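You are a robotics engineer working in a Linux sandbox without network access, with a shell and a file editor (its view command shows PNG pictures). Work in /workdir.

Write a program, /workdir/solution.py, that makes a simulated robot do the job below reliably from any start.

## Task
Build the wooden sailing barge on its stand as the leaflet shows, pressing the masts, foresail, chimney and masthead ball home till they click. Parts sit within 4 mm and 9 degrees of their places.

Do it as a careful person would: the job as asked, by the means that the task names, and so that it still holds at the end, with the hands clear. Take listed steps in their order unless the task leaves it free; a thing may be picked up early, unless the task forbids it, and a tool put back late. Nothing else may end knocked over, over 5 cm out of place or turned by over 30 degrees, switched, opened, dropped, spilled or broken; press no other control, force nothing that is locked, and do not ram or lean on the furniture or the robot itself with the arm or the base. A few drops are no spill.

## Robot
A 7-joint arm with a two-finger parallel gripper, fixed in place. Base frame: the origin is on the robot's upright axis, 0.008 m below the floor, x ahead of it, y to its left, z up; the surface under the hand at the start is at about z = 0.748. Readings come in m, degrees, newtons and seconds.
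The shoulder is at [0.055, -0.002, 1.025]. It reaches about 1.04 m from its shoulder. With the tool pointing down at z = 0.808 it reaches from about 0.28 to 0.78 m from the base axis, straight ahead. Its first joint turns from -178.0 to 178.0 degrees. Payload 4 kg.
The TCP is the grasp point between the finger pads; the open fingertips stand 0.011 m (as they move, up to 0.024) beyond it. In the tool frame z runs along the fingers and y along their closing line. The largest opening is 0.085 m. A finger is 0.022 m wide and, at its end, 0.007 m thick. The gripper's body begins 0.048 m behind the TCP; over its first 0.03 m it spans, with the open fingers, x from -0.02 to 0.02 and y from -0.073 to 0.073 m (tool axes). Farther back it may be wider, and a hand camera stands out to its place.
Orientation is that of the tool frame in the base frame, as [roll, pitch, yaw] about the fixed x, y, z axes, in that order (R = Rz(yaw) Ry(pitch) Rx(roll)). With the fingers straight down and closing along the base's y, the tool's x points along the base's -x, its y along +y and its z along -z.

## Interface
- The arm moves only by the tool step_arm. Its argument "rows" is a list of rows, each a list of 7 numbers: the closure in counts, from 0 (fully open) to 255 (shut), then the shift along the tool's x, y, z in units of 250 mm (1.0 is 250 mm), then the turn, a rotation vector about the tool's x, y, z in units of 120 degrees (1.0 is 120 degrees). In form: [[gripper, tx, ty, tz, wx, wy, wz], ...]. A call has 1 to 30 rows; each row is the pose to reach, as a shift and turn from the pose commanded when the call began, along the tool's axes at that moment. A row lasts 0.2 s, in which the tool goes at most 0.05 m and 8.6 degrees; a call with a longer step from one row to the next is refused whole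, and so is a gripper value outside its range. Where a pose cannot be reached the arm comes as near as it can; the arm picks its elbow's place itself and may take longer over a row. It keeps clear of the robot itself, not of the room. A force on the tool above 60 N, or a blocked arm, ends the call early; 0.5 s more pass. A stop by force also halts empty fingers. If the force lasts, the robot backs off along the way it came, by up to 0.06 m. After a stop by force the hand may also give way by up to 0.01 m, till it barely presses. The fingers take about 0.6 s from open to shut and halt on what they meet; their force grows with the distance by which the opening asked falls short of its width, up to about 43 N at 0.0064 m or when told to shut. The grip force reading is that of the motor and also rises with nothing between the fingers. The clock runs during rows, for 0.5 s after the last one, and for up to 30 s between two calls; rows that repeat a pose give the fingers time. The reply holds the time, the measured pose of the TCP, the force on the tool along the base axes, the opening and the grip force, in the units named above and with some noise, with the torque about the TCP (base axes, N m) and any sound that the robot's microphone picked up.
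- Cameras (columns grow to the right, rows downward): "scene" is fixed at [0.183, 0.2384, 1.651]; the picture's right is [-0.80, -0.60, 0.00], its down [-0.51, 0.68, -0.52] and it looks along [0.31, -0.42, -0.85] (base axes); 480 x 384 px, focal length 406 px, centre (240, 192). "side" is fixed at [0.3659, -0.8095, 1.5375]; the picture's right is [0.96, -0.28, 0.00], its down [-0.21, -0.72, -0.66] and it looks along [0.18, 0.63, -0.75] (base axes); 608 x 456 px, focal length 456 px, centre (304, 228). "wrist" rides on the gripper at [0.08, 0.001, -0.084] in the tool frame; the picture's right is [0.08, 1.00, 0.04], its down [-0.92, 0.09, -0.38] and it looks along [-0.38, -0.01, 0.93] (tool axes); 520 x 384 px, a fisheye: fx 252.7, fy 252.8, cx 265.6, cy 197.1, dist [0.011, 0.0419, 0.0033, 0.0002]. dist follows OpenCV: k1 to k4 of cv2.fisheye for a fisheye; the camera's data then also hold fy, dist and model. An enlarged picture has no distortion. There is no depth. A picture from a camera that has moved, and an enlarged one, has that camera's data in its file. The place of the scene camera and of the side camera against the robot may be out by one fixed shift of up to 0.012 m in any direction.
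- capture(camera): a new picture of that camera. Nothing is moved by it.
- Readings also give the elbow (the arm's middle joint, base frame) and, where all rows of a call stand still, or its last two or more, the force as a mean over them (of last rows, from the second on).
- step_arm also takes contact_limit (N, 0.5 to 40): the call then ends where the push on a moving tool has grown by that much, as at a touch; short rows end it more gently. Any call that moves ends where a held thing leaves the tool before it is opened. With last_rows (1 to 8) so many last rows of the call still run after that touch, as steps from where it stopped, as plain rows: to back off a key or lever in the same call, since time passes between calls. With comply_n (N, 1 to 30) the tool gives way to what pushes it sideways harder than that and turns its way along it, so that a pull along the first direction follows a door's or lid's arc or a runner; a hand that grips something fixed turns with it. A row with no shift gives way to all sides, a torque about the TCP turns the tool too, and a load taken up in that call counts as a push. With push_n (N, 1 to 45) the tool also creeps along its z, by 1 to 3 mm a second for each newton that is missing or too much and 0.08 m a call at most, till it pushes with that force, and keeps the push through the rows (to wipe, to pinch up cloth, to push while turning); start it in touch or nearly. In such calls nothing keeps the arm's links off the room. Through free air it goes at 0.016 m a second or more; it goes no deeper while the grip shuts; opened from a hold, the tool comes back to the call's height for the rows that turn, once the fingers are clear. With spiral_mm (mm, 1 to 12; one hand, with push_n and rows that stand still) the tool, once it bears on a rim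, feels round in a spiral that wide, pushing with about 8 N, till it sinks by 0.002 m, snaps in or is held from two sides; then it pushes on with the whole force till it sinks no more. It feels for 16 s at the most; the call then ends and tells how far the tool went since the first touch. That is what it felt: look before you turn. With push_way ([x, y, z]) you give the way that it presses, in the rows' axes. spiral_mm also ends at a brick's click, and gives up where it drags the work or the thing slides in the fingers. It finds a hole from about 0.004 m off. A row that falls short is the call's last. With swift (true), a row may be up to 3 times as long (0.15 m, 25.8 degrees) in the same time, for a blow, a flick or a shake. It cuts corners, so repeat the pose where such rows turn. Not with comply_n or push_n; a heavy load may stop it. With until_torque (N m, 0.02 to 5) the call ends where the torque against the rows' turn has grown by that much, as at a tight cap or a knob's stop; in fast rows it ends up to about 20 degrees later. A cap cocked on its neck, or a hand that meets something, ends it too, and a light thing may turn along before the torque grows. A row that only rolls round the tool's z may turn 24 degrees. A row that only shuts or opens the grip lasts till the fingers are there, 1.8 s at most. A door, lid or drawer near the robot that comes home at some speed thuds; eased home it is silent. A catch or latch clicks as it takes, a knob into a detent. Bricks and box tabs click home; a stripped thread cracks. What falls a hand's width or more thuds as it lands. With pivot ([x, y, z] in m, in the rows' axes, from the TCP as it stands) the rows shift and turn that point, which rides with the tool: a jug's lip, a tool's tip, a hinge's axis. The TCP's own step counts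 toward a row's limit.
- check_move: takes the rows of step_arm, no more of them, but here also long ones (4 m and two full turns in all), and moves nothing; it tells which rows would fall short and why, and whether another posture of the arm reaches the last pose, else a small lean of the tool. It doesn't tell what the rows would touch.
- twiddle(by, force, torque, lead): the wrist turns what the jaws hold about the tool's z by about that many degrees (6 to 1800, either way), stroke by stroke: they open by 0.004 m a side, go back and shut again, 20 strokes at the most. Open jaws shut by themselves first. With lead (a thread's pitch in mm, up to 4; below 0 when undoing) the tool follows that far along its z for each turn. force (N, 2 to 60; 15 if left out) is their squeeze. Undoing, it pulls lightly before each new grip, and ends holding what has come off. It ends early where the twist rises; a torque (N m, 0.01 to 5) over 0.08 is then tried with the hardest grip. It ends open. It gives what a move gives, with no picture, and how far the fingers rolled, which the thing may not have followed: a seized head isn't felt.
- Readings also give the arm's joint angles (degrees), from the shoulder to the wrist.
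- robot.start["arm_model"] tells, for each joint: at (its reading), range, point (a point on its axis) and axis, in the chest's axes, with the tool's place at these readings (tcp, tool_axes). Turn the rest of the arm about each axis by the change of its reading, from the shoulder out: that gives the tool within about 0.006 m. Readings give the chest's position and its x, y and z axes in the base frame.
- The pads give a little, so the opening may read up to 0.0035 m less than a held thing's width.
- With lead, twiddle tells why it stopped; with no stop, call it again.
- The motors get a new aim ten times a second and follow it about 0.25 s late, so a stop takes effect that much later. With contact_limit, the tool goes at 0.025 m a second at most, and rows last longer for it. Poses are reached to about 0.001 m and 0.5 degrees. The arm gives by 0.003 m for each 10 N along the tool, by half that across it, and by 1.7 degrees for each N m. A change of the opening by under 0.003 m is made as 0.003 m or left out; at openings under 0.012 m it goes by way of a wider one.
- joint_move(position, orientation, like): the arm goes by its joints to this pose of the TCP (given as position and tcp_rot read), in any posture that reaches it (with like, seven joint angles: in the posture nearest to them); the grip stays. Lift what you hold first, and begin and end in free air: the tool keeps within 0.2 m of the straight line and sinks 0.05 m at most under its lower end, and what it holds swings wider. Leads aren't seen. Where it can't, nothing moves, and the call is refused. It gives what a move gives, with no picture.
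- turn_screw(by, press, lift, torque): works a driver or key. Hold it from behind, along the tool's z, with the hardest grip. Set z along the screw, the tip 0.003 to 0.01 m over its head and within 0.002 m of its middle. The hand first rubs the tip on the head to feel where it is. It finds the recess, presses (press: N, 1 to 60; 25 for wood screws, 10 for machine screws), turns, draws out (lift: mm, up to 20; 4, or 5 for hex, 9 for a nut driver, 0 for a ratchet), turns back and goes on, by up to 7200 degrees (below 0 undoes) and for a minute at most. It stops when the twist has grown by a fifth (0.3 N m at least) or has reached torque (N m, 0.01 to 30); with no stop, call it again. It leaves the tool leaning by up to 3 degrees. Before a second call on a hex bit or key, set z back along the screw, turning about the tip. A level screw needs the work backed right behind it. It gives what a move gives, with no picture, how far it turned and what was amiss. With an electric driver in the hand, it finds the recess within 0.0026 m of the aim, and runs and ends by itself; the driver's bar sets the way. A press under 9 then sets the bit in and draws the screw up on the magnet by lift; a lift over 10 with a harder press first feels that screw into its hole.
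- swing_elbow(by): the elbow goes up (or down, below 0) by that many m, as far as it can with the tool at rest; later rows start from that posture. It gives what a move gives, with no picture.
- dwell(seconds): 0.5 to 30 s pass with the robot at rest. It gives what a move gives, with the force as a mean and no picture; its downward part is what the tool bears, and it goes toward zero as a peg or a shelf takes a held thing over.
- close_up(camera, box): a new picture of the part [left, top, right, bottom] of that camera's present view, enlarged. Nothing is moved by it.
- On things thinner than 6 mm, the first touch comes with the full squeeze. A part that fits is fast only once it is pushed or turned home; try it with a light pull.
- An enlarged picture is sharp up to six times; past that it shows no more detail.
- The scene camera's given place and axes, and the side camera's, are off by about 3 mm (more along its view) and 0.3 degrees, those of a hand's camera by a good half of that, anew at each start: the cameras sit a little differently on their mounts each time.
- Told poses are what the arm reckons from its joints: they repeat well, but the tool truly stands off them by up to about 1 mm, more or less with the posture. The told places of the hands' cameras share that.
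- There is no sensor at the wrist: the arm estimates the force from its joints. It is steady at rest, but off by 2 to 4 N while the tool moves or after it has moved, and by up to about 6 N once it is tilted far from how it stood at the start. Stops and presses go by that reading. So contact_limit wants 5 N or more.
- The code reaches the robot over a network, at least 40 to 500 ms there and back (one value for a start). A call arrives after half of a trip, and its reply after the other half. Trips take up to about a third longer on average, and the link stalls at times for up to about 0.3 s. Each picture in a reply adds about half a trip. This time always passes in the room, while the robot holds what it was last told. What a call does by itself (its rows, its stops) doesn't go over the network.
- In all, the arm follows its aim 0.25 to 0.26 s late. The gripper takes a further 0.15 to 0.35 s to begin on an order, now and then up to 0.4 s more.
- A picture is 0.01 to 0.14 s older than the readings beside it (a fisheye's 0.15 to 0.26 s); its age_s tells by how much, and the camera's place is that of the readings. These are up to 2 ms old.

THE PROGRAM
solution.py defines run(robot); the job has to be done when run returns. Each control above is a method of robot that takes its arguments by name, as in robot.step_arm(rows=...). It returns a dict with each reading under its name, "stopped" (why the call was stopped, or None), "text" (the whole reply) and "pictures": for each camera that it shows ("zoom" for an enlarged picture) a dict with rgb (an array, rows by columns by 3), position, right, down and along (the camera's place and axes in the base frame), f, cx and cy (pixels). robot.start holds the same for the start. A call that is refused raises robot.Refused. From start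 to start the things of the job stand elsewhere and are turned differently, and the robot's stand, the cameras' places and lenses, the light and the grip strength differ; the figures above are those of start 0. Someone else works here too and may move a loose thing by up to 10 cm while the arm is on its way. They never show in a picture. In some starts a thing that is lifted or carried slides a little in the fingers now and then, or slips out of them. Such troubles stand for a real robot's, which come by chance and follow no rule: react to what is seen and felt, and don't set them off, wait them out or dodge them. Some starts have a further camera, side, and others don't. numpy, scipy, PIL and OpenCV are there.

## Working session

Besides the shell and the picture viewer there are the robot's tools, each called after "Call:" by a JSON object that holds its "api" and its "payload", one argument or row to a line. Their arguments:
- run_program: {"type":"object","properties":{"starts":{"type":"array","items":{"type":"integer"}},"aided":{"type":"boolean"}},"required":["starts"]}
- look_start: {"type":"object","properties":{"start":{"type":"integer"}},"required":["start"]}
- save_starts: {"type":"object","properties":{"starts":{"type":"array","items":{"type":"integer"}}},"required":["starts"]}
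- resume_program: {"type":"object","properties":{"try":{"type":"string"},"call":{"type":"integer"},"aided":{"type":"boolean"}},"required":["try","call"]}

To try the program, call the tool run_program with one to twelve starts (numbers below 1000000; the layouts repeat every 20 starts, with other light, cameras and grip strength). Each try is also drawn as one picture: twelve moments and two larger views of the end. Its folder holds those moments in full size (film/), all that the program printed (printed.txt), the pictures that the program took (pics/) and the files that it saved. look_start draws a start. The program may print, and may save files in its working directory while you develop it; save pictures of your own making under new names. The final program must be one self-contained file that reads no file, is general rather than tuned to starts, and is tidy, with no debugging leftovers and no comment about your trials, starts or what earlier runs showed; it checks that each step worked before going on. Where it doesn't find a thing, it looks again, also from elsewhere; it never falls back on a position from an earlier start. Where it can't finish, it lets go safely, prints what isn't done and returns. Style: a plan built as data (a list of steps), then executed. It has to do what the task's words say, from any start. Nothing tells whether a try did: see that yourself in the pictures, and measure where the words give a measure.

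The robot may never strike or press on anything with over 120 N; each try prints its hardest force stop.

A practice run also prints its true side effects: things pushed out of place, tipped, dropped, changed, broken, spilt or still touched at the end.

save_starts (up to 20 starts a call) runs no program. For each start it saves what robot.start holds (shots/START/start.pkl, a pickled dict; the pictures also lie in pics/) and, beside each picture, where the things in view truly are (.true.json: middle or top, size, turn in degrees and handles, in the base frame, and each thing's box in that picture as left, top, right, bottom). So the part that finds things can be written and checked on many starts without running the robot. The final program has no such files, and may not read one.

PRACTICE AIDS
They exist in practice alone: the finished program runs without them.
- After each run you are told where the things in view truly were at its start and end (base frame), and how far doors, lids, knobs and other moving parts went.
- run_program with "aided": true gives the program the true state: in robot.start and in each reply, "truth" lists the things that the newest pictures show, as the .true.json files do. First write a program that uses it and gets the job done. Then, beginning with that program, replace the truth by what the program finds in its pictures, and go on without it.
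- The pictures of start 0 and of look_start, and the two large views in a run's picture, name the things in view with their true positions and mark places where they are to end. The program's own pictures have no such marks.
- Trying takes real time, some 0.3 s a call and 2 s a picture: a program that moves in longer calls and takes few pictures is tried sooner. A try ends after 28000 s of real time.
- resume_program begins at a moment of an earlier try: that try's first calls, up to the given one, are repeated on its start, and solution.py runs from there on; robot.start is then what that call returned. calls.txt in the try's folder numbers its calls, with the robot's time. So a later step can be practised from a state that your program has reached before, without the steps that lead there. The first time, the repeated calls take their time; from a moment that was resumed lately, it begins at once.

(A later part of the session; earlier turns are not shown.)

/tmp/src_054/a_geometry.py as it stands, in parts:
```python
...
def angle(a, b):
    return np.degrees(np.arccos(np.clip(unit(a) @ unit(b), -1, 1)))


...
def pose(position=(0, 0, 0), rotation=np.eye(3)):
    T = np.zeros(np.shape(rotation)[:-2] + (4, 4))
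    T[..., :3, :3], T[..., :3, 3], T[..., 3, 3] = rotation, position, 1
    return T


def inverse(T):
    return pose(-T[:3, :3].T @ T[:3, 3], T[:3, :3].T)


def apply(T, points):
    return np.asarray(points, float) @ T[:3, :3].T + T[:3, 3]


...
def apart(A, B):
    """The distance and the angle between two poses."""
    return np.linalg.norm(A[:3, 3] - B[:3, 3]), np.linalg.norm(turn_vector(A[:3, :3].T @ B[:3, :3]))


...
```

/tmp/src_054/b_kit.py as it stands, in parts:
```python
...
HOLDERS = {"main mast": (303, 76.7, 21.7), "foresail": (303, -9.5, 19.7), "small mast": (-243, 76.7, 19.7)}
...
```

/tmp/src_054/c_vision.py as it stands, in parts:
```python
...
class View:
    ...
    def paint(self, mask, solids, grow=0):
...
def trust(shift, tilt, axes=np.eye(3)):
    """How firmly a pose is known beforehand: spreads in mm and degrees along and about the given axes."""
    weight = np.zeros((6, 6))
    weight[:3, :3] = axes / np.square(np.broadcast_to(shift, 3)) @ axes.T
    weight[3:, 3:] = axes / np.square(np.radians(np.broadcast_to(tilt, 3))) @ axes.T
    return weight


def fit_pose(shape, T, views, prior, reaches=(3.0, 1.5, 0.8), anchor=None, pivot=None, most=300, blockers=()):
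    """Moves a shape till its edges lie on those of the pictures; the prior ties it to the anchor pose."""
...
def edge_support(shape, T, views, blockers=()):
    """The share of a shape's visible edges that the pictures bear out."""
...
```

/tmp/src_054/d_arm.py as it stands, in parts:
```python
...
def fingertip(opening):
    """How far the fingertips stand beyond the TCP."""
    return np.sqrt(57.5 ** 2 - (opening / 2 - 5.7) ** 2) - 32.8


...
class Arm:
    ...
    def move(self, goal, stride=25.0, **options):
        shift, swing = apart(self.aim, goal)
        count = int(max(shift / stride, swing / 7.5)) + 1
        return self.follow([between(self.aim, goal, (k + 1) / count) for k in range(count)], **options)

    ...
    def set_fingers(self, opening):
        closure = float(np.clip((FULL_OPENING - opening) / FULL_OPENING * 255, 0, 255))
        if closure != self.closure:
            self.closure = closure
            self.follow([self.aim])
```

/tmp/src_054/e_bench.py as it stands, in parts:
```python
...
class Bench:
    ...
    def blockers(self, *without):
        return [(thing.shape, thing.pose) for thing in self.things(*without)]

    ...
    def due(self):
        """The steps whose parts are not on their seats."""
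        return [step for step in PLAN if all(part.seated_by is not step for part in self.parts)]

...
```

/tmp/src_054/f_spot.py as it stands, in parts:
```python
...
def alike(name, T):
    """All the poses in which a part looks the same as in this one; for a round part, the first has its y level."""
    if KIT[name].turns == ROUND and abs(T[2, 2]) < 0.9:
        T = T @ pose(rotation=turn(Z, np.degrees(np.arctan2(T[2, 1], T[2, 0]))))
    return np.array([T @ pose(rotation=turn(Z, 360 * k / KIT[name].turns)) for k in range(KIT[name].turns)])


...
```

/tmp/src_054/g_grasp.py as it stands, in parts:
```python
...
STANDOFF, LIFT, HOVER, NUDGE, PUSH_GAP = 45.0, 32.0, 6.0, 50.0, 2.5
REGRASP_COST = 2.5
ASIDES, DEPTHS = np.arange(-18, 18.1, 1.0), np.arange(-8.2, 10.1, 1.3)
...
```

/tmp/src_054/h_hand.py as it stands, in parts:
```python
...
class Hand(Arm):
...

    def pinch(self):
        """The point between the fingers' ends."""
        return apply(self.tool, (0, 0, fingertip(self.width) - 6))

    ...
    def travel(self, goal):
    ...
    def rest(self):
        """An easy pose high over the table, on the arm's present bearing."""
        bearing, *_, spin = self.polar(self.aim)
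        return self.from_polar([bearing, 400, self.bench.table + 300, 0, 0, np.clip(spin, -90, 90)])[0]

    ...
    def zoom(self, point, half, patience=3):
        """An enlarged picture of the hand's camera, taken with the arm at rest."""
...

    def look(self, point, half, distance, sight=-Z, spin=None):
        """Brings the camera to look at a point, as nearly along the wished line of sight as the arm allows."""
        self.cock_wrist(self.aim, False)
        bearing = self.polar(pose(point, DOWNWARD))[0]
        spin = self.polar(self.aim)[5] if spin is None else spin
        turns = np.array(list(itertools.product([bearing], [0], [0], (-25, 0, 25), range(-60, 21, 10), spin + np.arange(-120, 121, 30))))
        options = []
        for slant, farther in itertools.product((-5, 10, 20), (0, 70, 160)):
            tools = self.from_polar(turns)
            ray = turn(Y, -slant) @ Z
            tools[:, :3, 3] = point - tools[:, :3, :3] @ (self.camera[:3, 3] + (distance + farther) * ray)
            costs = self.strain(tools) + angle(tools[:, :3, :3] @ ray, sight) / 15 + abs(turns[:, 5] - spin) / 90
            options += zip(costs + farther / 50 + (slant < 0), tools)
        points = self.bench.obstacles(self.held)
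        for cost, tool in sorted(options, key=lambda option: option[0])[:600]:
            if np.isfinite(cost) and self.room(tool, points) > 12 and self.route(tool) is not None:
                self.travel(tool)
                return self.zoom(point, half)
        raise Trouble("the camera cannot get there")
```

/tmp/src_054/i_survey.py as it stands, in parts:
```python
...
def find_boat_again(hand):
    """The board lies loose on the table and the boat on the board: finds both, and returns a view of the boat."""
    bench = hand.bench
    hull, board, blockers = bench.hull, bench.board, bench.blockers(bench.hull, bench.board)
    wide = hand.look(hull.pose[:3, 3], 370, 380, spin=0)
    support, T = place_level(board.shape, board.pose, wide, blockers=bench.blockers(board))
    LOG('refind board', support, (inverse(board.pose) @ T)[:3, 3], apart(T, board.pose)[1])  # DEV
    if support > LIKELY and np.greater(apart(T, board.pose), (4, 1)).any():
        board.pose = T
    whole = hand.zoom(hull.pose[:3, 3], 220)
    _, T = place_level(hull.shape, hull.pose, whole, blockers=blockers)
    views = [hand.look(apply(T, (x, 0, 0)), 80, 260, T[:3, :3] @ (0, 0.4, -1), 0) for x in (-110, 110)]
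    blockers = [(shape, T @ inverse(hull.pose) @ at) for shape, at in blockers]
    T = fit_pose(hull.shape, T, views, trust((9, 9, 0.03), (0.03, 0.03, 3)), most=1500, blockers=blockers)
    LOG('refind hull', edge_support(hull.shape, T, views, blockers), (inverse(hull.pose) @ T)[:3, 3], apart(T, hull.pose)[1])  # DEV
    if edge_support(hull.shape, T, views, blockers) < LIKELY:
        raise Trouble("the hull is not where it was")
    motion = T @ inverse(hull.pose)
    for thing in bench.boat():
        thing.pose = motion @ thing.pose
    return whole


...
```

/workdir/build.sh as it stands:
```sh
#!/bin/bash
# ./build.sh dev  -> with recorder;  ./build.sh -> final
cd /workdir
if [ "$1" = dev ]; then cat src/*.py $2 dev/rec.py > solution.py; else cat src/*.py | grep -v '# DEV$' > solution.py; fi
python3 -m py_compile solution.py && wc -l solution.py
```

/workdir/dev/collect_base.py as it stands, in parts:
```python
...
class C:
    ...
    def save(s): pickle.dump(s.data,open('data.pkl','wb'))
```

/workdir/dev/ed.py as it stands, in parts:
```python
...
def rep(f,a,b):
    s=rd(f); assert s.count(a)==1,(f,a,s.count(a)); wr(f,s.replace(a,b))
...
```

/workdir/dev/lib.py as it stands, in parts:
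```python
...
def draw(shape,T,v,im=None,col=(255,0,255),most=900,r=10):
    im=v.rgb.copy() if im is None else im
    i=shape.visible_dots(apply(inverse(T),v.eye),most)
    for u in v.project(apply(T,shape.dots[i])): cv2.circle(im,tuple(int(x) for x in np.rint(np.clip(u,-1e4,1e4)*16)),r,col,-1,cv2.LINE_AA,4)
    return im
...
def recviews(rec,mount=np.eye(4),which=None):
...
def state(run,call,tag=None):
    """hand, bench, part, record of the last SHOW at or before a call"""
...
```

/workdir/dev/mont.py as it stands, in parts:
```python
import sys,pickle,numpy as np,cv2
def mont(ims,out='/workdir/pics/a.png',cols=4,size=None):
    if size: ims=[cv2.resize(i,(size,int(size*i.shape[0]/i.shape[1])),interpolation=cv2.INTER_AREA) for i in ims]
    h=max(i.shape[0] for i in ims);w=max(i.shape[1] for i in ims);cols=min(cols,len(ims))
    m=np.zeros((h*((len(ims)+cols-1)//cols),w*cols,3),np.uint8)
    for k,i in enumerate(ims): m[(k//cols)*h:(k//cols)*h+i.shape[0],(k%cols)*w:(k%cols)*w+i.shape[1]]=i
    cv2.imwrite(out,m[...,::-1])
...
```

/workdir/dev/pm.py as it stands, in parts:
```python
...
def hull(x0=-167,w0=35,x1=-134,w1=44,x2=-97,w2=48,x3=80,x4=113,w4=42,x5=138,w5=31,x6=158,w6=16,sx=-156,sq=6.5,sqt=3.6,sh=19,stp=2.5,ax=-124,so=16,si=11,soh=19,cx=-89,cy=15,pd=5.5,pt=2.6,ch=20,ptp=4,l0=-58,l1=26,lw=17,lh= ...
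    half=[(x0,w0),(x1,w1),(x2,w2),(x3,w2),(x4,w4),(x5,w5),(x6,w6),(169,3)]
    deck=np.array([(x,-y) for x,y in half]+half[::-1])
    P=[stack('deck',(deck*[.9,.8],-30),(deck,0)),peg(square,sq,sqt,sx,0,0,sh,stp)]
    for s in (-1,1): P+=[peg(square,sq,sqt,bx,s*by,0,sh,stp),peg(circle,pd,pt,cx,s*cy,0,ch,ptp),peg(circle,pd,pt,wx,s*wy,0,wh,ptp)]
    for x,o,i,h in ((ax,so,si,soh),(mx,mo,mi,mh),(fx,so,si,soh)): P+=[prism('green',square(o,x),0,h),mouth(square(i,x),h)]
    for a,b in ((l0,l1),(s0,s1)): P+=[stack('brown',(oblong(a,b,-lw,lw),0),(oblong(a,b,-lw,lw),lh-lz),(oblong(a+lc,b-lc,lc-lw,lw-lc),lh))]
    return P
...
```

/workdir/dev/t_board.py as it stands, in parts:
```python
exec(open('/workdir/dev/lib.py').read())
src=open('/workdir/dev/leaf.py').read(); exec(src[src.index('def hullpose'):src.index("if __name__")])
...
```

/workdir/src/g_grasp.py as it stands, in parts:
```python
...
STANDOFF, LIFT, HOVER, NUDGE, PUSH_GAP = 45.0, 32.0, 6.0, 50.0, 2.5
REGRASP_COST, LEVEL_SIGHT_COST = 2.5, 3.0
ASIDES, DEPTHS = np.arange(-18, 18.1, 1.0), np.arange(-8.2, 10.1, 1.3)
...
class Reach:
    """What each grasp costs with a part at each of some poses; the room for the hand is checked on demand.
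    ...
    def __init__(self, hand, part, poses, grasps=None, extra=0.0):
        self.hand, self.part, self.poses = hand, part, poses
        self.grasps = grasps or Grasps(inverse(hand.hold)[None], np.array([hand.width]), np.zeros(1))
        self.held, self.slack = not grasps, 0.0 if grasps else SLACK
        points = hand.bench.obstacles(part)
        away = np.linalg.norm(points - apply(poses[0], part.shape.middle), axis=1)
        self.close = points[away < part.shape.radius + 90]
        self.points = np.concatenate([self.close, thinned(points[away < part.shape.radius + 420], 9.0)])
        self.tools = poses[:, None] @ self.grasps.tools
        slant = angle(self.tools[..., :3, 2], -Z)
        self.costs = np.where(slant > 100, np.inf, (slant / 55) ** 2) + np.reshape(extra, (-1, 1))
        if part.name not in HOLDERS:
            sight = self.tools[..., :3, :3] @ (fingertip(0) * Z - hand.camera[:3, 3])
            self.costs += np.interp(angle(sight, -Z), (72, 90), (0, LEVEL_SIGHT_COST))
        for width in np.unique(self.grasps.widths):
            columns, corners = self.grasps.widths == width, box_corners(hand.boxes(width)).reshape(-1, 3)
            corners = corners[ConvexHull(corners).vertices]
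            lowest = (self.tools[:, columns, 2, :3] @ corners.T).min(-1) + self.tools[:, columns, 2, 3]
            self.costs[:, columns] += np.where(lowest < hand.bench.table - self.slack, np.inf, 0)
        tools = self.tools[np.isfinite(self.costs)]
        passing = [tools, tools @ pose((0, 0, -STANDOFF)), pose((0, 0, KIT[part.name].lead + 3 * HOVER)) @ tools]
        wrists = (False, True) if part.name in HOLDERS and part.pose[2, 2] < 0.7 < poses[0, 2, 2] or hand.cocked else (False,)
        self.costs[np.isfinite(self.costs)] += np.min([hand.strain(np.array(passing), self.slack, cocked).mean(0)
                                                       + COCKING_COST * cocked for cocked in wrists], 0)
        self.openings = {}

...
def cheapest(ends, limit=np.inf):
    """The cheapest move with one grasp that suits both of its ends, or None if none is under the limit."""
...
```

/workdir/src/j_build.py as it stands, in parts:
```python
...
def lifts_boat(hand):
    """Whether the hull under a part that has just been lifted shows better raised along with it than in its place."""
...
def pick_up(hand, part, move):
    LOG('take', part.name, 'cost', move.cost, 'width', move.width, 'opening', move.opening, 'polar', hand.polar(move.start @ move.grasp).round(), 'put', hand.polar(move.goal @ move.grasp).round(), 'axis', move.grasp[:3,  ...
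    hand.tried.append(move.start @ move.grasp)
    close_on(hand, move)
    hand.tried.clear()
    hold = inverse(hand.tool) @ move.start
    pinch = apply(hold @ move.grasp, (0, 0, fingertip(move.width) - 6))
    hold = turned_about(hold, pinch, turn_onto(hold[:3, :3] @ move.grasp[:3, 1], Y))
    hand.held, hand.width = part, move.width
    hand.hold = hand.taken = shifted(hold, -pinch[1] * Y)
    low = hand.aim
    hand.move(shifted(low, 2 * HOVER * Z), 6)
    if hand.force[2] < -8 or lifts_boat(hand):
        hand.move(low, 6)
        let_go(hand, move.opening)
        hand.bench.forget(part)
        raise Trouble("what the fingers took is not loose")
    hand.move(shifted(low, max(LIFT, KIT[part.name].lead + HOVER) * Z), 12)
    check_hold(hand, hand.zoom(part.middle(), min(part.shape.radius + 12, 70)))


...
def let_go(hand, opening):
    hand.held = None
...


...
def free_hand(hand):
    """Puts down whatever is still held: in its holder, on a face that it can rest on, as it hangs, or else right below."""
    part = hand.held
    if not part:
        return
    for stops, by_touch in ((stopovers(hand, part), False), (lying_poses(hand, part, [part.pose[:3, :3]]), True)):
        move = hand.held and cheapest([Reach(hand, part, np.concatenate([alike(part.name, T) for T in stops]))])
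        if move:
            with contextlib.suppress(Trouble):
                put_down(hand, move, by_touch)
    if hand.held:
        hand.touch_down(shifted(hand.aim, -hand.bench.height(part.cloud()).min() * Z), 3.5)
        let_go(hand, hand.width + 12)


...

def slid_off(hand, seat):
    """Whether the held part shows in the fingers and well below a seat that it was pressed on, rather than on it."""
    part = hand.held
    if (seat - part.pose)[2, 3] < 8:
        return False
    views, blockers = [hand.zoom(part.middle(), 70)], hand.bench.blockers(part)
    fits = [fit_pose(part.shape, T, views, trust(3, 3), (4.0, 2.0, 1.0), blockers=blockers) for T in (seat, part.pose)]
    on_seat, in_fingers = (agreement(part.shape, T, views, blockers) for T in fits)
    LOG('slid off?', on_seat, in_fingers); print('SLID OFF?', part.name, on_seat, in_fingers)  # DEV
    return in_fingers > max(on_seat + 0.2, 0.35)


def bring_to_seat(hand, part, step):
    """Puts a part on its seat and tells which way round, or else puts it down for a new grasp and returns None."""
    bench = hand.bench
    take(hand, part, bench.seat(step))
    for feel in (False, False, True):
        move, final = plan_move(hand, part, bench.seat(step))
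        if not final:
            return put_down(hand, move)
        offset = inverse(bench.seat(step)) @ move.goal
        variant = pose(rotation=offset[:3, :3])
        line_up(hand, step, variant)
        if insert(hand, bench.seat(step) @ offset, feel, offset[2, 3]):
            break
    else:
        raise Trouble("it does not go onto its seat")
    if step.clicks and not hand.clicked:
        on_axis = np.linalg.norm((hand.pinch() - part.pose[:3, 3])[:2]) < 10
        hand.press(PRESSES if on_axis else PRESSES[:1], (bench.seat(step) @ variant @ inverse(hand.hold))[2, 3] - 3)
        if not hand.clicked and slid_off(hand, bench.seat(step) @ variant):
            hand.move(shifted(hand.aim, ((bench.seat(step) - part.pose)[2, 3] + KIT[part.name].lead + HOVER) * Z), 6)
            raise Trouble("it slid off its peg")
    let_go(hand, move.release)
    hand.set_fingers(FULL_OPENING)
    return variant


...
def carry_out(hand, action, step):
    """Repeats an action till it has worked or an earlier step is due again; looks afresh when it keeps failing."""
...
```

```bash
cd /workdir && grep -v -E 'close_up|^watch' runs/055_start214/log.txt | sed -E 's/ j \[[^]]*\]//' | cut -c1-220 | head -12; python3 - <<'E'
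exec(open('/workdir/dev/ed.py').read())
s=open('/workdir/src/j_build.py').read()
a=s.index('def slid_off'); b=s.index('def bring_to_seat'); s=s[:a]+s[b:]
a=s.index('        if not hand.clicked and slid_off'); b=s.index('    let_go(hand, move.release)\n    hand.set_fingers(FULL'); s=s[:a]+s[b:]
open('/workdir/src/j_build.py','w').write(s)
E
grep -h '^take masthead' runs/0[345]*/log.txt | sed -E 's/.*put \[([^]]*)\].*/\1/' | awk '{t=sqrt($4*$4+$5*$5); if (t>40) print}' | head -20
python3 dev/resume.py 054_start214 685 0 <<'E'
global LEVEL_SIGHT_COST; LEVEL_SIGHT_COST=0
carry_out(hand,fit_part,step); print(bench.due())
hand.travel(hand.rest())
E
./build.sh dev /tmp/extra.py
```

```text
hull [ 747.62 -106.9   802.94] scale 1.0278 mount [0.21 0.25 0.23]
slid off? 0.10 0.00
  #2 step_arm 16  t 1392.10 [ 588.2 -104.1  958.1] F [1.8, -1.1, -7.5] op 15.5
REFUSED step_arm row 1 steps farther than a row can; nothing moved
TROUBLE masthead ball row 1 steps farther than a row can; nothing moved
  #3 step_arm 17  t 1396.40 [607.9 -86.4 822.9] F [3.5, 1.0, -1.8] op 22.7 mean force: [4.08, 0.04, -2.72] heard: thud
  #4 step_arm 6  t 1398.30 [604.  -86.5 901.2] F [1.3, -0.5, -6.3] op 21.5 mean force: [1.1, -0.22, -6.17]
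  #5 step_arm 11  t 1401.20 [ 452.8  -63.  1039.8] F [1.6, -0.4, -8.9] op 15.5 mean force: [0.95, -0.34, -8.38]
  #6 joint_move 0  t 1405.20 [ 454.3  -59.6 1041.9] F [-0.2, 1.6, -5.9] op 17.5
  #7 step_arm 16  t 1408.70 [620.8 -98.4 923.1] F [1.4, 0.7, -8.9] op 4.0 stops so far: 1, the hardest at 81 N stopped in row 14: the force on the tool passed its limit at 81 N (the readings are from after the stop); the
  #8 step_arm 6  t 1410.60 [ 620.3  -99.9 1001.8] F [0.9, -0.3, -14.5] op 4.0 mean force: [0.75, -0.12, -13.77] stops so far: 1, the hardest at 81 N
  #9 step_arm 9  t 1413.10 [ 455.1  -68.6 1042.7] F [2.2, -0.6, -14.3] op 4.0 mean force: [1.49, -0.48, -14.27] stops so far: 1, the hardest at 81 N
-10. 707. 982. -58. -17. -74.
 -15.  682.  987.   43.  -30. -125.
-14. 693. 983.  91. -35.  69.
2498 solution.py
```

Call:
{"api": "resume_program", "payload": {
  "try": "054_start214",
  "call": 684
}}

```text
start 214: the program ran to its end; ended at 1376 s after 38 calls; force stops 0; side effects: none; picture: runs/056_start214/film.png
truly, at the start (base frame, m): rudder middle [0.512, 0.156, 0.766], turned 92.0 degrees; leeboard middle [0.491, 0.057, 0.749], turned 103.0 degrees; leeboard middle [0.463, -0.122, 0.749], turned -73.0 degrees; deck cabin middle [0.587, 0.043, 0.769], turned 172.0 degrees; long hatch cover middle [0.427, -0.285, 0.758], turned -91.0 degrees; toy barrel middle [0.598, -0.202, 0.764], turned -80.0 degrees; toy barrel middle [0.561, -0.115, 0.764], turned -135.0 degrees; toy barrel middle [0.528, -0.291, 0.764], turned -148.0 degrees; toy barrel middle [0.543, -0.165, 0.764], turned 163.0 degrees; short hatch cover middle [0.462, -0.388, 0.758], turned 77.0 degrees; lifebuoy middle [0.65, -0.393, 0.758], turned -7.0 degrees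; windlass middle [0.529, -0.454, 0.753], turned -84.0 degrees; topsail middle [0.734, 0.151, 0.767], turned -132.0 degrees; stove chimney middle [0.629, 0.148, 0.76], turned 11.0 degrees; small mast middle [0.841, 0.153, 0.805], turned -95.0 degrees; main mast middle [0.797, -0.38, 0.84], turned -95.0 degrees
truly, at the end (base frame, m): rudder middle [0.755, 0.058, 0.796], turned -95.0 degrees; leeboard middle [0.699, -0.095, 0.796], turned -95.0 degrees; leeboard middle [0.785, -0.103, 0.797], turned -95.0 degrees; deck cabin middle [0.749, -0.027, 0.82], turned -95.0 degrees; long hatch cover middle [0.742, -0.1, 0.818], turned -95.0 degrees; toy barrel middle [0.744, -0.088, 0.831], turned -40.0 degrees; toy barrel middle [0.74, -0.135, 0.831], turned 93.0 degrees; toy barrel middle [0.742, -0.112, 0.831], turned 86.0 degrees; toy barrel middle [0.745, -0.066, 0.831], turned -172.0 degrees; short hatch cover middle [0.733, -0.2, 0.818], turned -95.0 degrees; lifebuoy middle [0.734, -0.201, 0.825], turned 9.0 degrees; windlass middle [0.73, -0.238, 0.813], turned -95.0 degrees; topsail middle [0.74, -0.125, 0.952], turned -95.0 degrees; stove chimney middle [0.749, -0.027, 0.838], turned 9.0 degrees; small mast middle [0.754, 0.036, 0.856], turned -95.0 degrees; main mast middle [0.741, -0.112, 0.892], turned -95.0 degrees
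[]
calls 38 real 139 cpu 9
```

```bash
cd /workdir && grep -v -E 'close_up|^watch|^amiss' runs/056_start214/log.txt | sed -E 's/ j \[[^]]*\]//; s/mean force: \[[^]]*\]//' | cut -c1-200 | head -40; grep -l -E '^take masthead.*put \[(-14. 693. 983|-10. 707. 982)' runs/0[345]*/log.txt | while read f; do echo $f; grep -A40 -E '^take masthead.*put \[(-14. 693. 983|-10. 707. 982)' $f | grep -E 'insert|TROUBLE|click|line_up' | sed -E 's/ j \[[^]]*\]//; s/mean force: \[[^]]*\]//' | cut -c1-150; done
python3 dev/resume.py 054_start214 685 0 <<'E'
carry_out(hand,fit_part,step); print(bench.due())
hand.travel(hand.rest())
E
./build.sh dev /tmp/extra.py
```

```text
hull [ 739.89 -117.24  802.94] scale 1.0278 mount [0.21 0.25 0.23]
  #1 swing_elbow 0 {'by': 0.3} t 1299.50 [ 550.6 -277.3  817.3] F [1.6, 0.6, -1.1] op 85.3 out of reach, approached as far as the arm can: row 1
  #2 step_arm 13  t 1302.80 [ 569.5 -270.   833.6] F [1.1, 0.2, -1.1] op 85.3 
recognise masthead ball 1 score 0.98 moved [ 0.08  0.   -0.01] axis 0.2 up [ 0.97  0.   -0.22] other 0.80 vs truth 
  #4 step_arm 21  t 1311.20 [ 594.8 -306.3  809.1] F [1.7, -0.1, -1.2] op 85.3 
recognise masthead ball 2 score 0.94 moved [-0.13 -0.18  0.12] axis 0.2 up [ 0.97  0.   -0.22] other 0.73 vs truth 
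take masthead ball cost 4.55 width 19.32 opening 31.32 polar [-27. 618. 781.  50.  -4.  85.] put [ -15.  682.  987.   43.  -30. -125.] axis [0. 1. 0.] tip [-3.  0.  0.]
  #6 step_arm 3  t 1316.80 [ 594.8 -306.5  809.4] F [1.5, -0.1, -1.4] op 31.5 
  #7 step_arm 3  t 1318.10 [ 601.2 -297.1  800. ] F [1.5, -0.4, -1.7] op 31.5 
  #8 step_arm 12 {'contact_limit': 6} t 1321.20 [ 612.4 -277.7  781.2] F [1.7, -0.1, -1.4] op 31.5 
  #9 step_arm 3  t 1322.80 [ 612.5 -277.8  781.3] F [1.7, -0.1, -1.1] op 19.2 
  #10 step_arm 5  t 1324.60 [ 612.2 -277.4  793.1] F [1.2, -1.0, -2.8] op 19.2 
  #11 step_arm 4  t 1326.00 [ 612.4 -277.7  813.3] F [0.8, 0.1, -2.4] op 19.2 
hold masthead ball [0.94, 0.1] [80, 43] 0.69 slid [-0.02 -0.23  0.  ] turned [-0.07  1.24  0.13] vs truth 
  #14 step_arm 18  t 1331.60 [ 665.6 -237.  1013.2] F [0.4, -0.9, -2.9] op 19.2
  #15 step_arm 18  t 1335.90 [ 722.9 -182.2 1013.1] F [1.9, -1.1, -2.0] op 19.2 
host main mast [0.6  0.51 0.48] [-0.11  0.21  0.  ] boat [-0.42 -0.06 -0.03]
hold masthead ball [0.84, 0.58] [79, 32] 0.81 slid [-0.09 -0.34  0.  ] turned [0.   1.14 0.13] vs truth 
line_up [ 0.4  -0.42 12.23] 0.28
  #19 step_arm 3 {'contact_limit': 8} t 1338.80 [ 722.4 -181.9 1000.9] F [1.9, -0.6, -1.8] op 19.2 
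host main mast [0.65 0.56 0.56] [ 0.1  -0.04  0.  ] boat [-0.38  0.04 -0.03]
hold masthead ball [0.88, 0.51] [79, 32] 0.83 slid [-0.39 -0.23  0.4 ] turned [-0.12  1.14  0.27] vs truth 
line_up [0.12 0.56 0.04] 0.41
  #22 step_arm 8 {'contact_limit': 6} t 1342.00 [ 722.6 -182.5  987.1] F [0.7, -1.3, 0.3] op 19.2 
insert masthead ball off [ 0.61 -0.08  0.32]
  #23 step_arm 5 {'push_n': 11} t 1343.80 [ 722.7 -182.5  986. ] F [-1.1, -1.0, 11.0] op 19.2 
  #24 step_arm 15 {'push_n': 15} t 1347.50 [ 722.6 -182.4  985.7] F [-0.8, -2.6, 14.1] op 19.2 
  #25 step_arm 15 {'push_n': 20} t 1351.20 [ 722.6 -182.7  985. ] F [-2.9, -2.3, 19.8] op 19.2  heard: snap
  #26 step_arm 8 {'push_n': 4} t 1353.50 [ 722.7 -182.5  985.4] F [-0.4, -1.6, 3.8] op 19.2 
  #27 step_arm 3  t 1355.70 [ 722.6 -182.5  985.3] F [0.7, -1.5, -2.6] op 31.5 
  #28 step_arm 5  t 1357.40 [ 701.6 -212.  1007.4] F [1.5, 0.2, -1.6] op 32.0 
  #29 step_arm 3  t 1359.30 [ 701.4 -212.  1007.2] F [1.7, 0.1, -2.3] op 85.3 
host main mast [0.78 0.71 0.7 ] [-0.18  0.21  0.  ] boat [-0.57 -0.16 -0.03]
inspect masthead ball 1 0.82 [ 0.06 -0.22 -1.07] [ 2.62  3.63 -0.69]
  #31 step_arm 23  t 1365.20 [ 694.  -105.  1077.3] F [0.0, 0.1, -0.5] op 85.3 
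refind board 0.64 [ 1.82 -0.77 -0.  ] 0.09
  #34 step_arm 9  t 1368.70 [656.1  -3.1 953.4] F [-1.3, -0.4, 0.6] op 85.3 
  #36 step_arm 11  t 1372.00 [ 631.7 -171.6  939.4] F [-0.7, -0.3, 0.4] op 85.3 
refind hull 0.80 [-0.07  0.68 -0.01] 0.06
  #38 step_arm 11  t 1375.60 [ 444.1 -114.7 1044.1] F [1.2, -1.3, 1.4] op 85.3 
runs/047_start151/log.txt
line_up [ 0.41 -1.74 11.22] 2.28
line_up [-0.42  0.66  0.57] 1.30
insert masthead ball off [-0.19 -0.17  0.68]
runs/055_start214/log.txt
TROUBLE masthead ball the hull is not where it was
2497 solution.py
```

Call:
{"api": "resume_program", "payload": {
  "try": "054_start214",
  "call": 684
}}

```text
start 214: the program ran to its end; ended at 1388 s after 47 calls; force stops 0; side effects: none; picture: runs/057_start214/film.png
truly, at the start (base frame, m): rudder middle [0.512, 0.156, 0.766], turned 92.0 degrees; leeboard middle [0.491, 0.057, 0.749], turned 103.0 degrees; leeboard middle [0.463, -0.122, 0.749], turned -73.0 degrees; deck cabin middle [0.587, 0.043, 0.769], turned 172.0 degrees; long hatch cover middle [0.427, -0.285, 0.758], turned -91.0 degrees; toy barrel middle [0.598, -0.202, 0.764], turned -80.0 degrees; toy barrel middle [0.561, -0.115, 0.764], turned -135.0 degrees; toy barrel middle [0.528, -0.291, 0.764], turned -148.0 degrees; toy barrel middle [0.543, -0.165, 0.764], turned 163.0 degrees; short hatch cover middle [0.462, -0.388, 0.758], turned 77.0 degrees; lifebuoy middle [0.65, -0.393, 0.758], turned -7.0 degrees; windlass middle [0.529, -0.454, 0.753], turned -84.0 degrees; topsail middle [0.734, 0.151, 0.767], turned -132.0 degrees; stove chimney middle [0.629, 0.148, 0.76], turned 11.0 degrees; small mast middle [0.841, 0.153, 0.805], turned -95.0 degrees; main mast middle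 [0.797, -0.38, 0.84], turned -95.0 degrees
truly, at the end (base frame, m): rudder middle [0.755, 0.058, 0.796], turned -95.0 degrees; leeboard middle [0.699, -0.095, 0.796], turned -95.0 degrees; leeboard middle [0.784, -0.103, 0.797], turned -95.0 degrees; deck cabin middle [0.748, -0.027, 0.82], turned -95.0 degrees; long hatch cover middle [0.741, -0.1, 0.818], turned -95.0 degrees; toy barrel middle [0.743, -0.088, 0.831], turned -40.0 degrees; toy barrel middle [0.739, -0.135, 0.831], turned 93.0 degrees; toy barrel middle [0.741, -0.111, 0.831], turned 86.0 degrees; toy barrel middle [0.745, -0.066, 0.831], turned -172.0 degrees; short hatch cover middle [0.733, -0.2, 0.818], turned -95.0 degrees; lifebuoy middle [0.733, -0.201, 0.825], turned 9.0 degrees; windlass middle [0.729, -0.238, 0.813], turned -95.0 degrees; topsail middle [0.742, -0.125, 0.953], turned -99.0 degrees; stove chimney middle [0.748, -0.027, 0.838], turned 9.0 degrees; small mast middle [0.754, 0.036, 0.856], turned -95.0 degrees; main mast middle [0.741, -0.112, 0.892], turned -95.0 degrees
[]
calls 47 real 170 cpu 8
```

```bash
cd /workdir && python3 - <<'E'
exec(open('/workdir/dev/ed.py').read())
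rep('g_grasp.py','REGRASP_COST, LEVEL_SIGHT_COST = 2.5, 3.0','REGRASP_COST = 2.5')
rep('g_grasp.py','''        if part.name not in HOLDERS:
            sight = self.tools[..., :3, :3] @ (fingertip(0) * Z - hand.camera[:3, 3])
            self.costs += np.interp(angle(sight, -Z), (72, 90), (0, LEVEL_SIGHT_COST))
''','')
rep('h_hand.py','''    def pinch(self):''','''    def burdened(self):
        """Whether more hangs on the fingers than any single part weighs."""
        return self.force[2] < -8

    def pinch(self):''')
rep('j_build.py','if hand.force[2] < -8 or lifts_boat(hand):','if hand.burdened() or lifts_boat(hand):')
rep('j_build.py','''        move = hand.held and cheapest([Reach(hand, part, np.concatenate([alike(part.name, T) for T in stops]))])
        if move:
''','''        move = hand.held and cheapest([Reach(hand, part, np.concatenate([alike(part.name, T) for T in stops]))])
        if move and not hand.burdened():
''')
E
diff -r /tmp/src_054 src | grep -c '^[<>]'; grep -B12 -A8 'TROUBLE long hatch' runs/054_start201/log.txt | sed -E 's/ j \[[^]]*\]//; s/mean force: \[[^]]*\]//' | cut -c1-170; cat runs/05[234]*/log.txt | grep -o -E 'F \[[^]]*\]' | tr -d '[],' | awk '$4<-5.5{n[int($4)]++} END{for(k in n) print k, n[k]; print NR}'; ./build.sh dev
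```

```text
19
  #227 step_arm 26  t 475.90 [736.7 -62.2 853.6] F [-0.9, 0.2, -0.2] op 42.9 
  #228 close_up wrist
host hull [0.5  0.47 0.32] [0.74 1.18 0.  ] boat [-1.05  0.1  -0.  ]
  #229 step_arm 23  t 481.50 [ 690.6  -92.3 1073.8] F [-3.0, -1.2, 0.6] op 42.9 
  #230 close_up wrist
refind board 0.70 [-0.27 -0.83 -0.  ] 0.01
  #231 close_up wrist
  #232 step_arm 9  t 484.50 [649.6  10.7 950.9] F [0.2, -1.0, 1.5] op 42.9 
  #233 close_up wrist
  #234 step_arm 17  t 488.90 [ 639.1 -242.5  929.4] F [-0.1, -2.1, 1.0] op 42.9 
  #235 close_up wrist
refind hull 0.33 [-0.19  0.93 -0.  ] 0.02
TROUBLE long hatch cover the hull is not where it was
  #236 swing_elbow 0 {'by': 0.3} t 491.00 [ 639.1 -242.4  929.7] F [-0.9, -2.9, 0.0] op 42.9 out of reach, approached as far as the arm can: row 1
  #237 step_arm 15  t 494.70 [ 389.7 -334.   807.6] F [-1.4, 0.1, 1.7] op 42.9 
  #238 step_arm 16 {'contact_limit': 6} t 498.00 [ 390.8 -335.2  776.9] F [-2.7, 1.0, 1.5] op 42.9 stopped in row 14: the force on the tool changed by as much as was aske
  #239 step_arm 6 {'contact_limit': 9} t 499.30 [ 390.7 -335.   777.3] F [-1.2, -0.4, 0.9] op 42.9 stopped in row 4: the force on the tool changed by as much as was asked
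  #240 step_arm 6 {'contact_limit': 12} t 500.90 [ 390.8 -335.3  775.9] F [-2.7, -0.5, 1.1] op 42.9 stopped in row 5: the force on the tool changed by as much as was aske
  #241 step_arm 3  t 502.50 [ 390.8 -335.4  775.9] F [-2.7, -0.4, 1.3] op 78.8 
  #242 step_arm 6  t 504.30 [ 390.7 -335.3  820.7] F [-1.5, 0.4, -1.1] op 78.8 
  #243 step_arm 3  t 505.90 [ 390.7 -335.3  820.7] F [-1.5, 0.4, -1.1] op 84.7 
-6 2
-8 2
-7 1
-5 2
14268
2485 solution.py
```

```bash
cd /workdir && cat runs/05[234]*/log.txt | grep '^refind hull' | cut -d' ' -f3 | sort -n | head -8 | xargs; grep '^refind hull' runs/054_start201/log.txt | cut -d' ' -f3 | xargs; cat > /tmp/t201.py <<'E'
exec(open('/workdir/dev/lib.py').read())
h,b,p,S,rec=state('054_start201',235)
V=recviews(rec,h.mount,range(228,236))
from PIL import Image
Image.fromarray(np.hstack([cv2.resize(draw(b.hull.shape,b.hull.pose,V[n],most=1500),(440,440)) for n in (228,233,235)])).save('pics/a.png')
for n in (228,233,235): print(n,edge_support(b.hull.shape,b.hull.pose,[V[n]],b.blockers(b.hull,b.board)))
E
python3 /tmp/t201.py; sed -n '/^def edge_support/,/^$/p' src/c_vision.py
```

```text
0.33 0.63 0.65 0.66 0.67 0.68 0.68 0.69
0.33 0.88 0.89 0.79 0.86 0.73
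228 0.15456726477342936
233 0.175821825083115
235 0.1454713874720337
def edge_support(shape, T, views, blockers=()):
    """The share of a shape's visible edges that the pictures bear out."""
    found = []
    for view in views:
        match = match_edges(shape, T, view, 0.6, 300, blockers)
        if match is not None:
            tolerance = max(1.3, 0.45 * view.zoom_at(apply(T, shape.middle)))
            found.append(match.strength ** 2 / (match.strength ** 2 + 3.0) * np.exp(-(match.miss / tolerance) ** 4))
    return float(np.concatenate(found).mean()) if found else 0.0
```

View /workdir/pics/a.png

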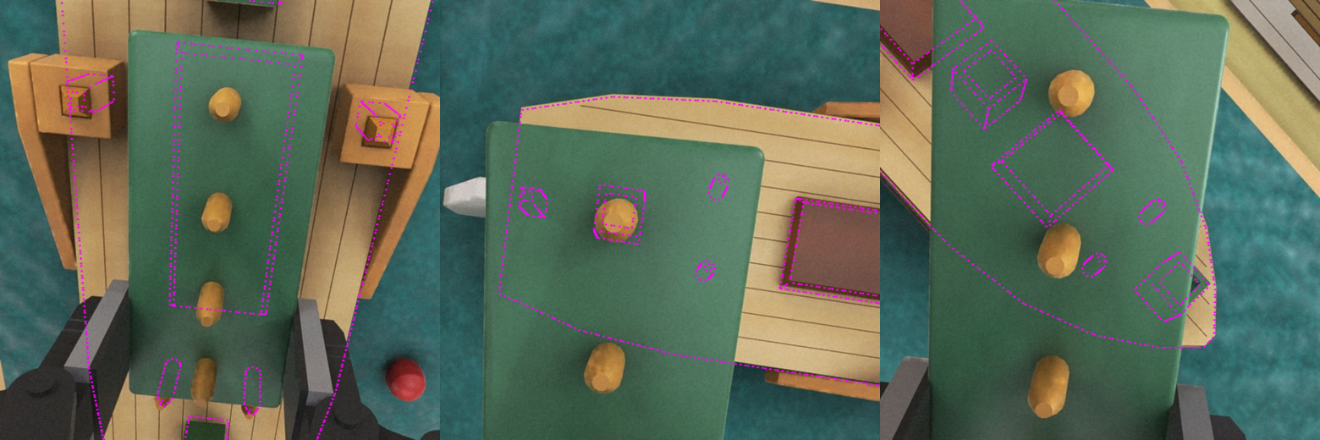

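```bash
cd /workdir && sed -n 1,118p src/c_vision.py
```

```text
# ---------------------------------------------------------------- pictures and edge fitting

Match = namedtuple("Match", "index normal offset strength rising miss")


def camera_pose(picture):
    axes = np.array([picture["right"], picture["down"], picture["along"]], float).T
    return pose(np.array(picture["position"]) * 1000, Rotation.from_matrix(axes).as_matrix())


class View:
    """An undistorted picture, with the camera's pose and the tool's pose when it was taken."""

    def __init__(self, picture, tool, mount=np.eye(4)):
        self.told, self.tool = camera_pose(picture), tool
        self.remount(mount)
        self.f = picture["f"]
        self.centre = np.array([picture["cx"], picture["cy"]]) - 0.5
        self.rgb = np.asarray(picture["rgb"])
        self.size = np.array(self.rgb.shape[1::-1])
        self.smooth = cv2.GaussianBlur(self.rgb.astype(np.float32), (0, 0), 1.0)
        self.covered = np.zeros(self.rgb.shape[:2], np.uint8)

    def remount(self, mount):
        """Corrects the camera's told pose by a small motion in the tool's frame."""
        self.camera = self.tool @ mount @ inverse(self.tool) @ self.told
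        self.eye = self.camera[:3, 3]

    def project(self, points):
        local = (points - self.eye) @ self.camera[:3, :3]
        return local[..., :2] / np.maximum(local[..., 2:], 5.0) * self.f + self.centre

    def rays(self, pixels):
        flat = (np.asarray(pixels, float) - self.centre) / self.f
        return unit(np.concatenate([flat, np.ones_like(flat[..., :1])], -1) @ self.camera[:3, :3].T)

    def on_level(self, pixels, z):
        rays = self.rays(pixels)
        return self.eye + rays * (z - self.eye[2]) / np.minimum(rays[..., 2:], -0.02)

    def zoom_at(self, point):
        """Pixels per millimetre at a point."""
        return self.f / max((point - self.eye) @ self.camera[:3, 2], 5.0)

    def shows(self, pixels, border=4):
        inside = ((pixels > border) & (pixels < self.size - 1 - border)).all(-1)
        return inside & (self.pick(self.covered, pixels) == 0)

    def pick(self, image, pixels):
        at = np.clip(np.rint(pixels).astype(int), 0, self.size - 1)
        return image[at[..., 1], at[..., 0]]

    def paint(self, mask, solids, grow=0):
        for corners in solids:
            outline = cv2.convexHull(np.rint(self.project(corners)).astype(np.int32))
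            cv2.fillConvexPoly(mask, outline, 1)
            if grow:
                cv2.polylines(mask, [outline], True, 1, 2 * int(grow) + 1)
        return mask


def in_sight(points, view, blockers):
    """Which points lie in the picture, and behind none of the blockers (pairs of shape and pose)."""
    keep = view.shows(view.project(points))
    sight = unit(points - view.eye)
    for other, at in blockers:
        offset = apply(at, other.middle) - view.eye
        test = keep & (offset @ offset - (sight @ offset) ** 2 < other.radius ** 2)
        if test.any():
            keep[test] = ~other.hides(apply(inverse(at), points[test]), apply(inverse(at), view.eye))
    return keep


def match_edges(shape, T, view, reach, most=400, blockers=()):
    """Looks across each visible model edge, up to reach mm, for the likeliest edge in the picture."""
    index = shape.visible_dots(apply(inverse(T), view.eye), most)
    points = apply(T, shape.dots[index])
    keep = in_sight(points, view, blockers)
    index, points = index[keep], points[keep]
    if len(index) < 5:
        return None
    pixels = view.project(points)
    along = unit(view.project(points + 0.1 * shape.tangents[index] @ T[:3, :3].T) - pixels)
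    normal = along[:, ::-1] * (1, -1)
    span = int(np.clip(reach * view.zoom_at(points.mean(0)), 3, 40))
    steps = np.arange(-span - 2, span + 3)
    grid = (pixels[:, None, None] + steps[:, None] * normal[:, None, None]
            + np.array([-2, 0, 2])[:, None, None] * along[:, None, None]).astype(np.float32)
    strips = cv2.remap(view.smooth, grid.reshape(len(index), -1, 2), None, cv2.INTER_LINEAR,
                       borderMode=cv2.BORDER_REPLICATE).reshape(len(index), 3, -1, 3)
    profile = strips.mean(1)
    change = (profile[:, 2:] - profile[:, :-2]) / 2
    across = np.linalg.norm(change, axis=2)
    aslant = np.linalg.norm(strips[:, 2, 2:-2] - strips[:, 0, 2:-2], axis=2) / 4
    middle = across[:, 1:-1]
    peak = (middle >= across[:, :-2]) & (middle >= across[:, 2:]) & (aslant < 0.45 * middle + 0.3)
    merit = np.where(peak, middle / (middle + 6.0), 0) * np.exp(-0.8 * (steps[2:-2] / span) ** 2)
    rows, best = np.arange(len(index)), merit.argmax(1)
    before, top, after = (across[rows, best + k] for k in range(3))
    miss = best - span + np.clip((before - after) / (2 * (before - 2 * top + after) - 1e-6), -0.5, 0.5)
    strength = np.where(peak[rows, best] & view.shows(pixels + miss[:, None] * normal), top, 0)
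    return Match(index, normal, (pixels * normal).sum(1) + miss, strength,
                 np.sign(change[rows, best].sum(1)), miss)


def edge_errors(shape, T, view, match):
    """The matched dots, their distances from their picture edges, and how those grow as the dots move."""
    points = apply(T, shape.dots[match.index])
    local = (points - view.eye) @ view.camera[:3, :3]
    flat = local[:, :2] / local[:, 2:]
    error = ((flat * view.f + view.centre) * match.normal).sum(1) - match.offset
    slope = np.c_[match.normal, -(flat * match.normal).sum(1)] * view.f / local[:, 2:]
    return points, error, slope @ view.camera[:3, :3].T


def edge_weights(match, error, tolerance):
    return match.strength ** 2 / (match.strength ** 2 + 6.0) / (1 + (error / tolerance) ** 2) ** 2
```

```bash
cd /workdir && python3 - <<'E'
exec(open('/workdir/dev/ed.py').read())
rep('h_hand.py','''    def look(self, point, half, distance''','''    def glance(self, point, half):
        """An enlarged picture of what lies beyond the fingers and the held part."""
        view = self.zoom(point, half)
        if self.held:
            view.paint(view.covered, [apply(self.held.pose, solid) for solid in self.held.shape.solids], 1 + view.f / 100)
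        return view

    def look(self, point, half, distance''')
rep('h_hand.py','''                self.travel(tool)
                return self.zoom(point, half)''','''                self.travel(tool)
                return self.glance(point, half)''')
rep('i_survey.py','whole = hand.zoom(hull.pose[:3, 3], 220)','whole = hand.glance(hull.pose[:3, 3], 220)')
rep('i_survey.py','bench.hull, bench.board, bench.blockers(bench.hull, bench.board)','bench.hull, bench.board, bench.blockers(bench.hull, bench.board, hand.held)')
E
cat > /tmp/t201.py <<'E'
exec(open('/workdir/dev/lib.py').read())
h,b,p,S,rec=state('054_start201',235)
hold=inverse(h.tool)@p.pose
V=recviews(rec,h.mount,range(228,236)); views=[V[233],V[235]]
for v in views: v.paint(v.covered,[apply(v.tool@hold,s) for s in p.shape.solids],1+v.f/100)
bl=b.blockers(b.hull,b.board,p)
T=fit_pose(b.hull.shape,b.hull.pose,views,trust((9,9,.03),(.03,.03,3)),most=1500,blockers=bl)
print(edge_support(b.hull.shape,T,views,bl),apart(T,b.hull.pose))
E
python3 /tmp/t201.py; ./build.sh dev; rm -rf /tmp/src_058; cp -r src /tmp/src_058
```

```text
0.9303371808323234 (np.float64(0.9512722045028122), np.float64(0.01358279395563723))
2492 solution.py
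```

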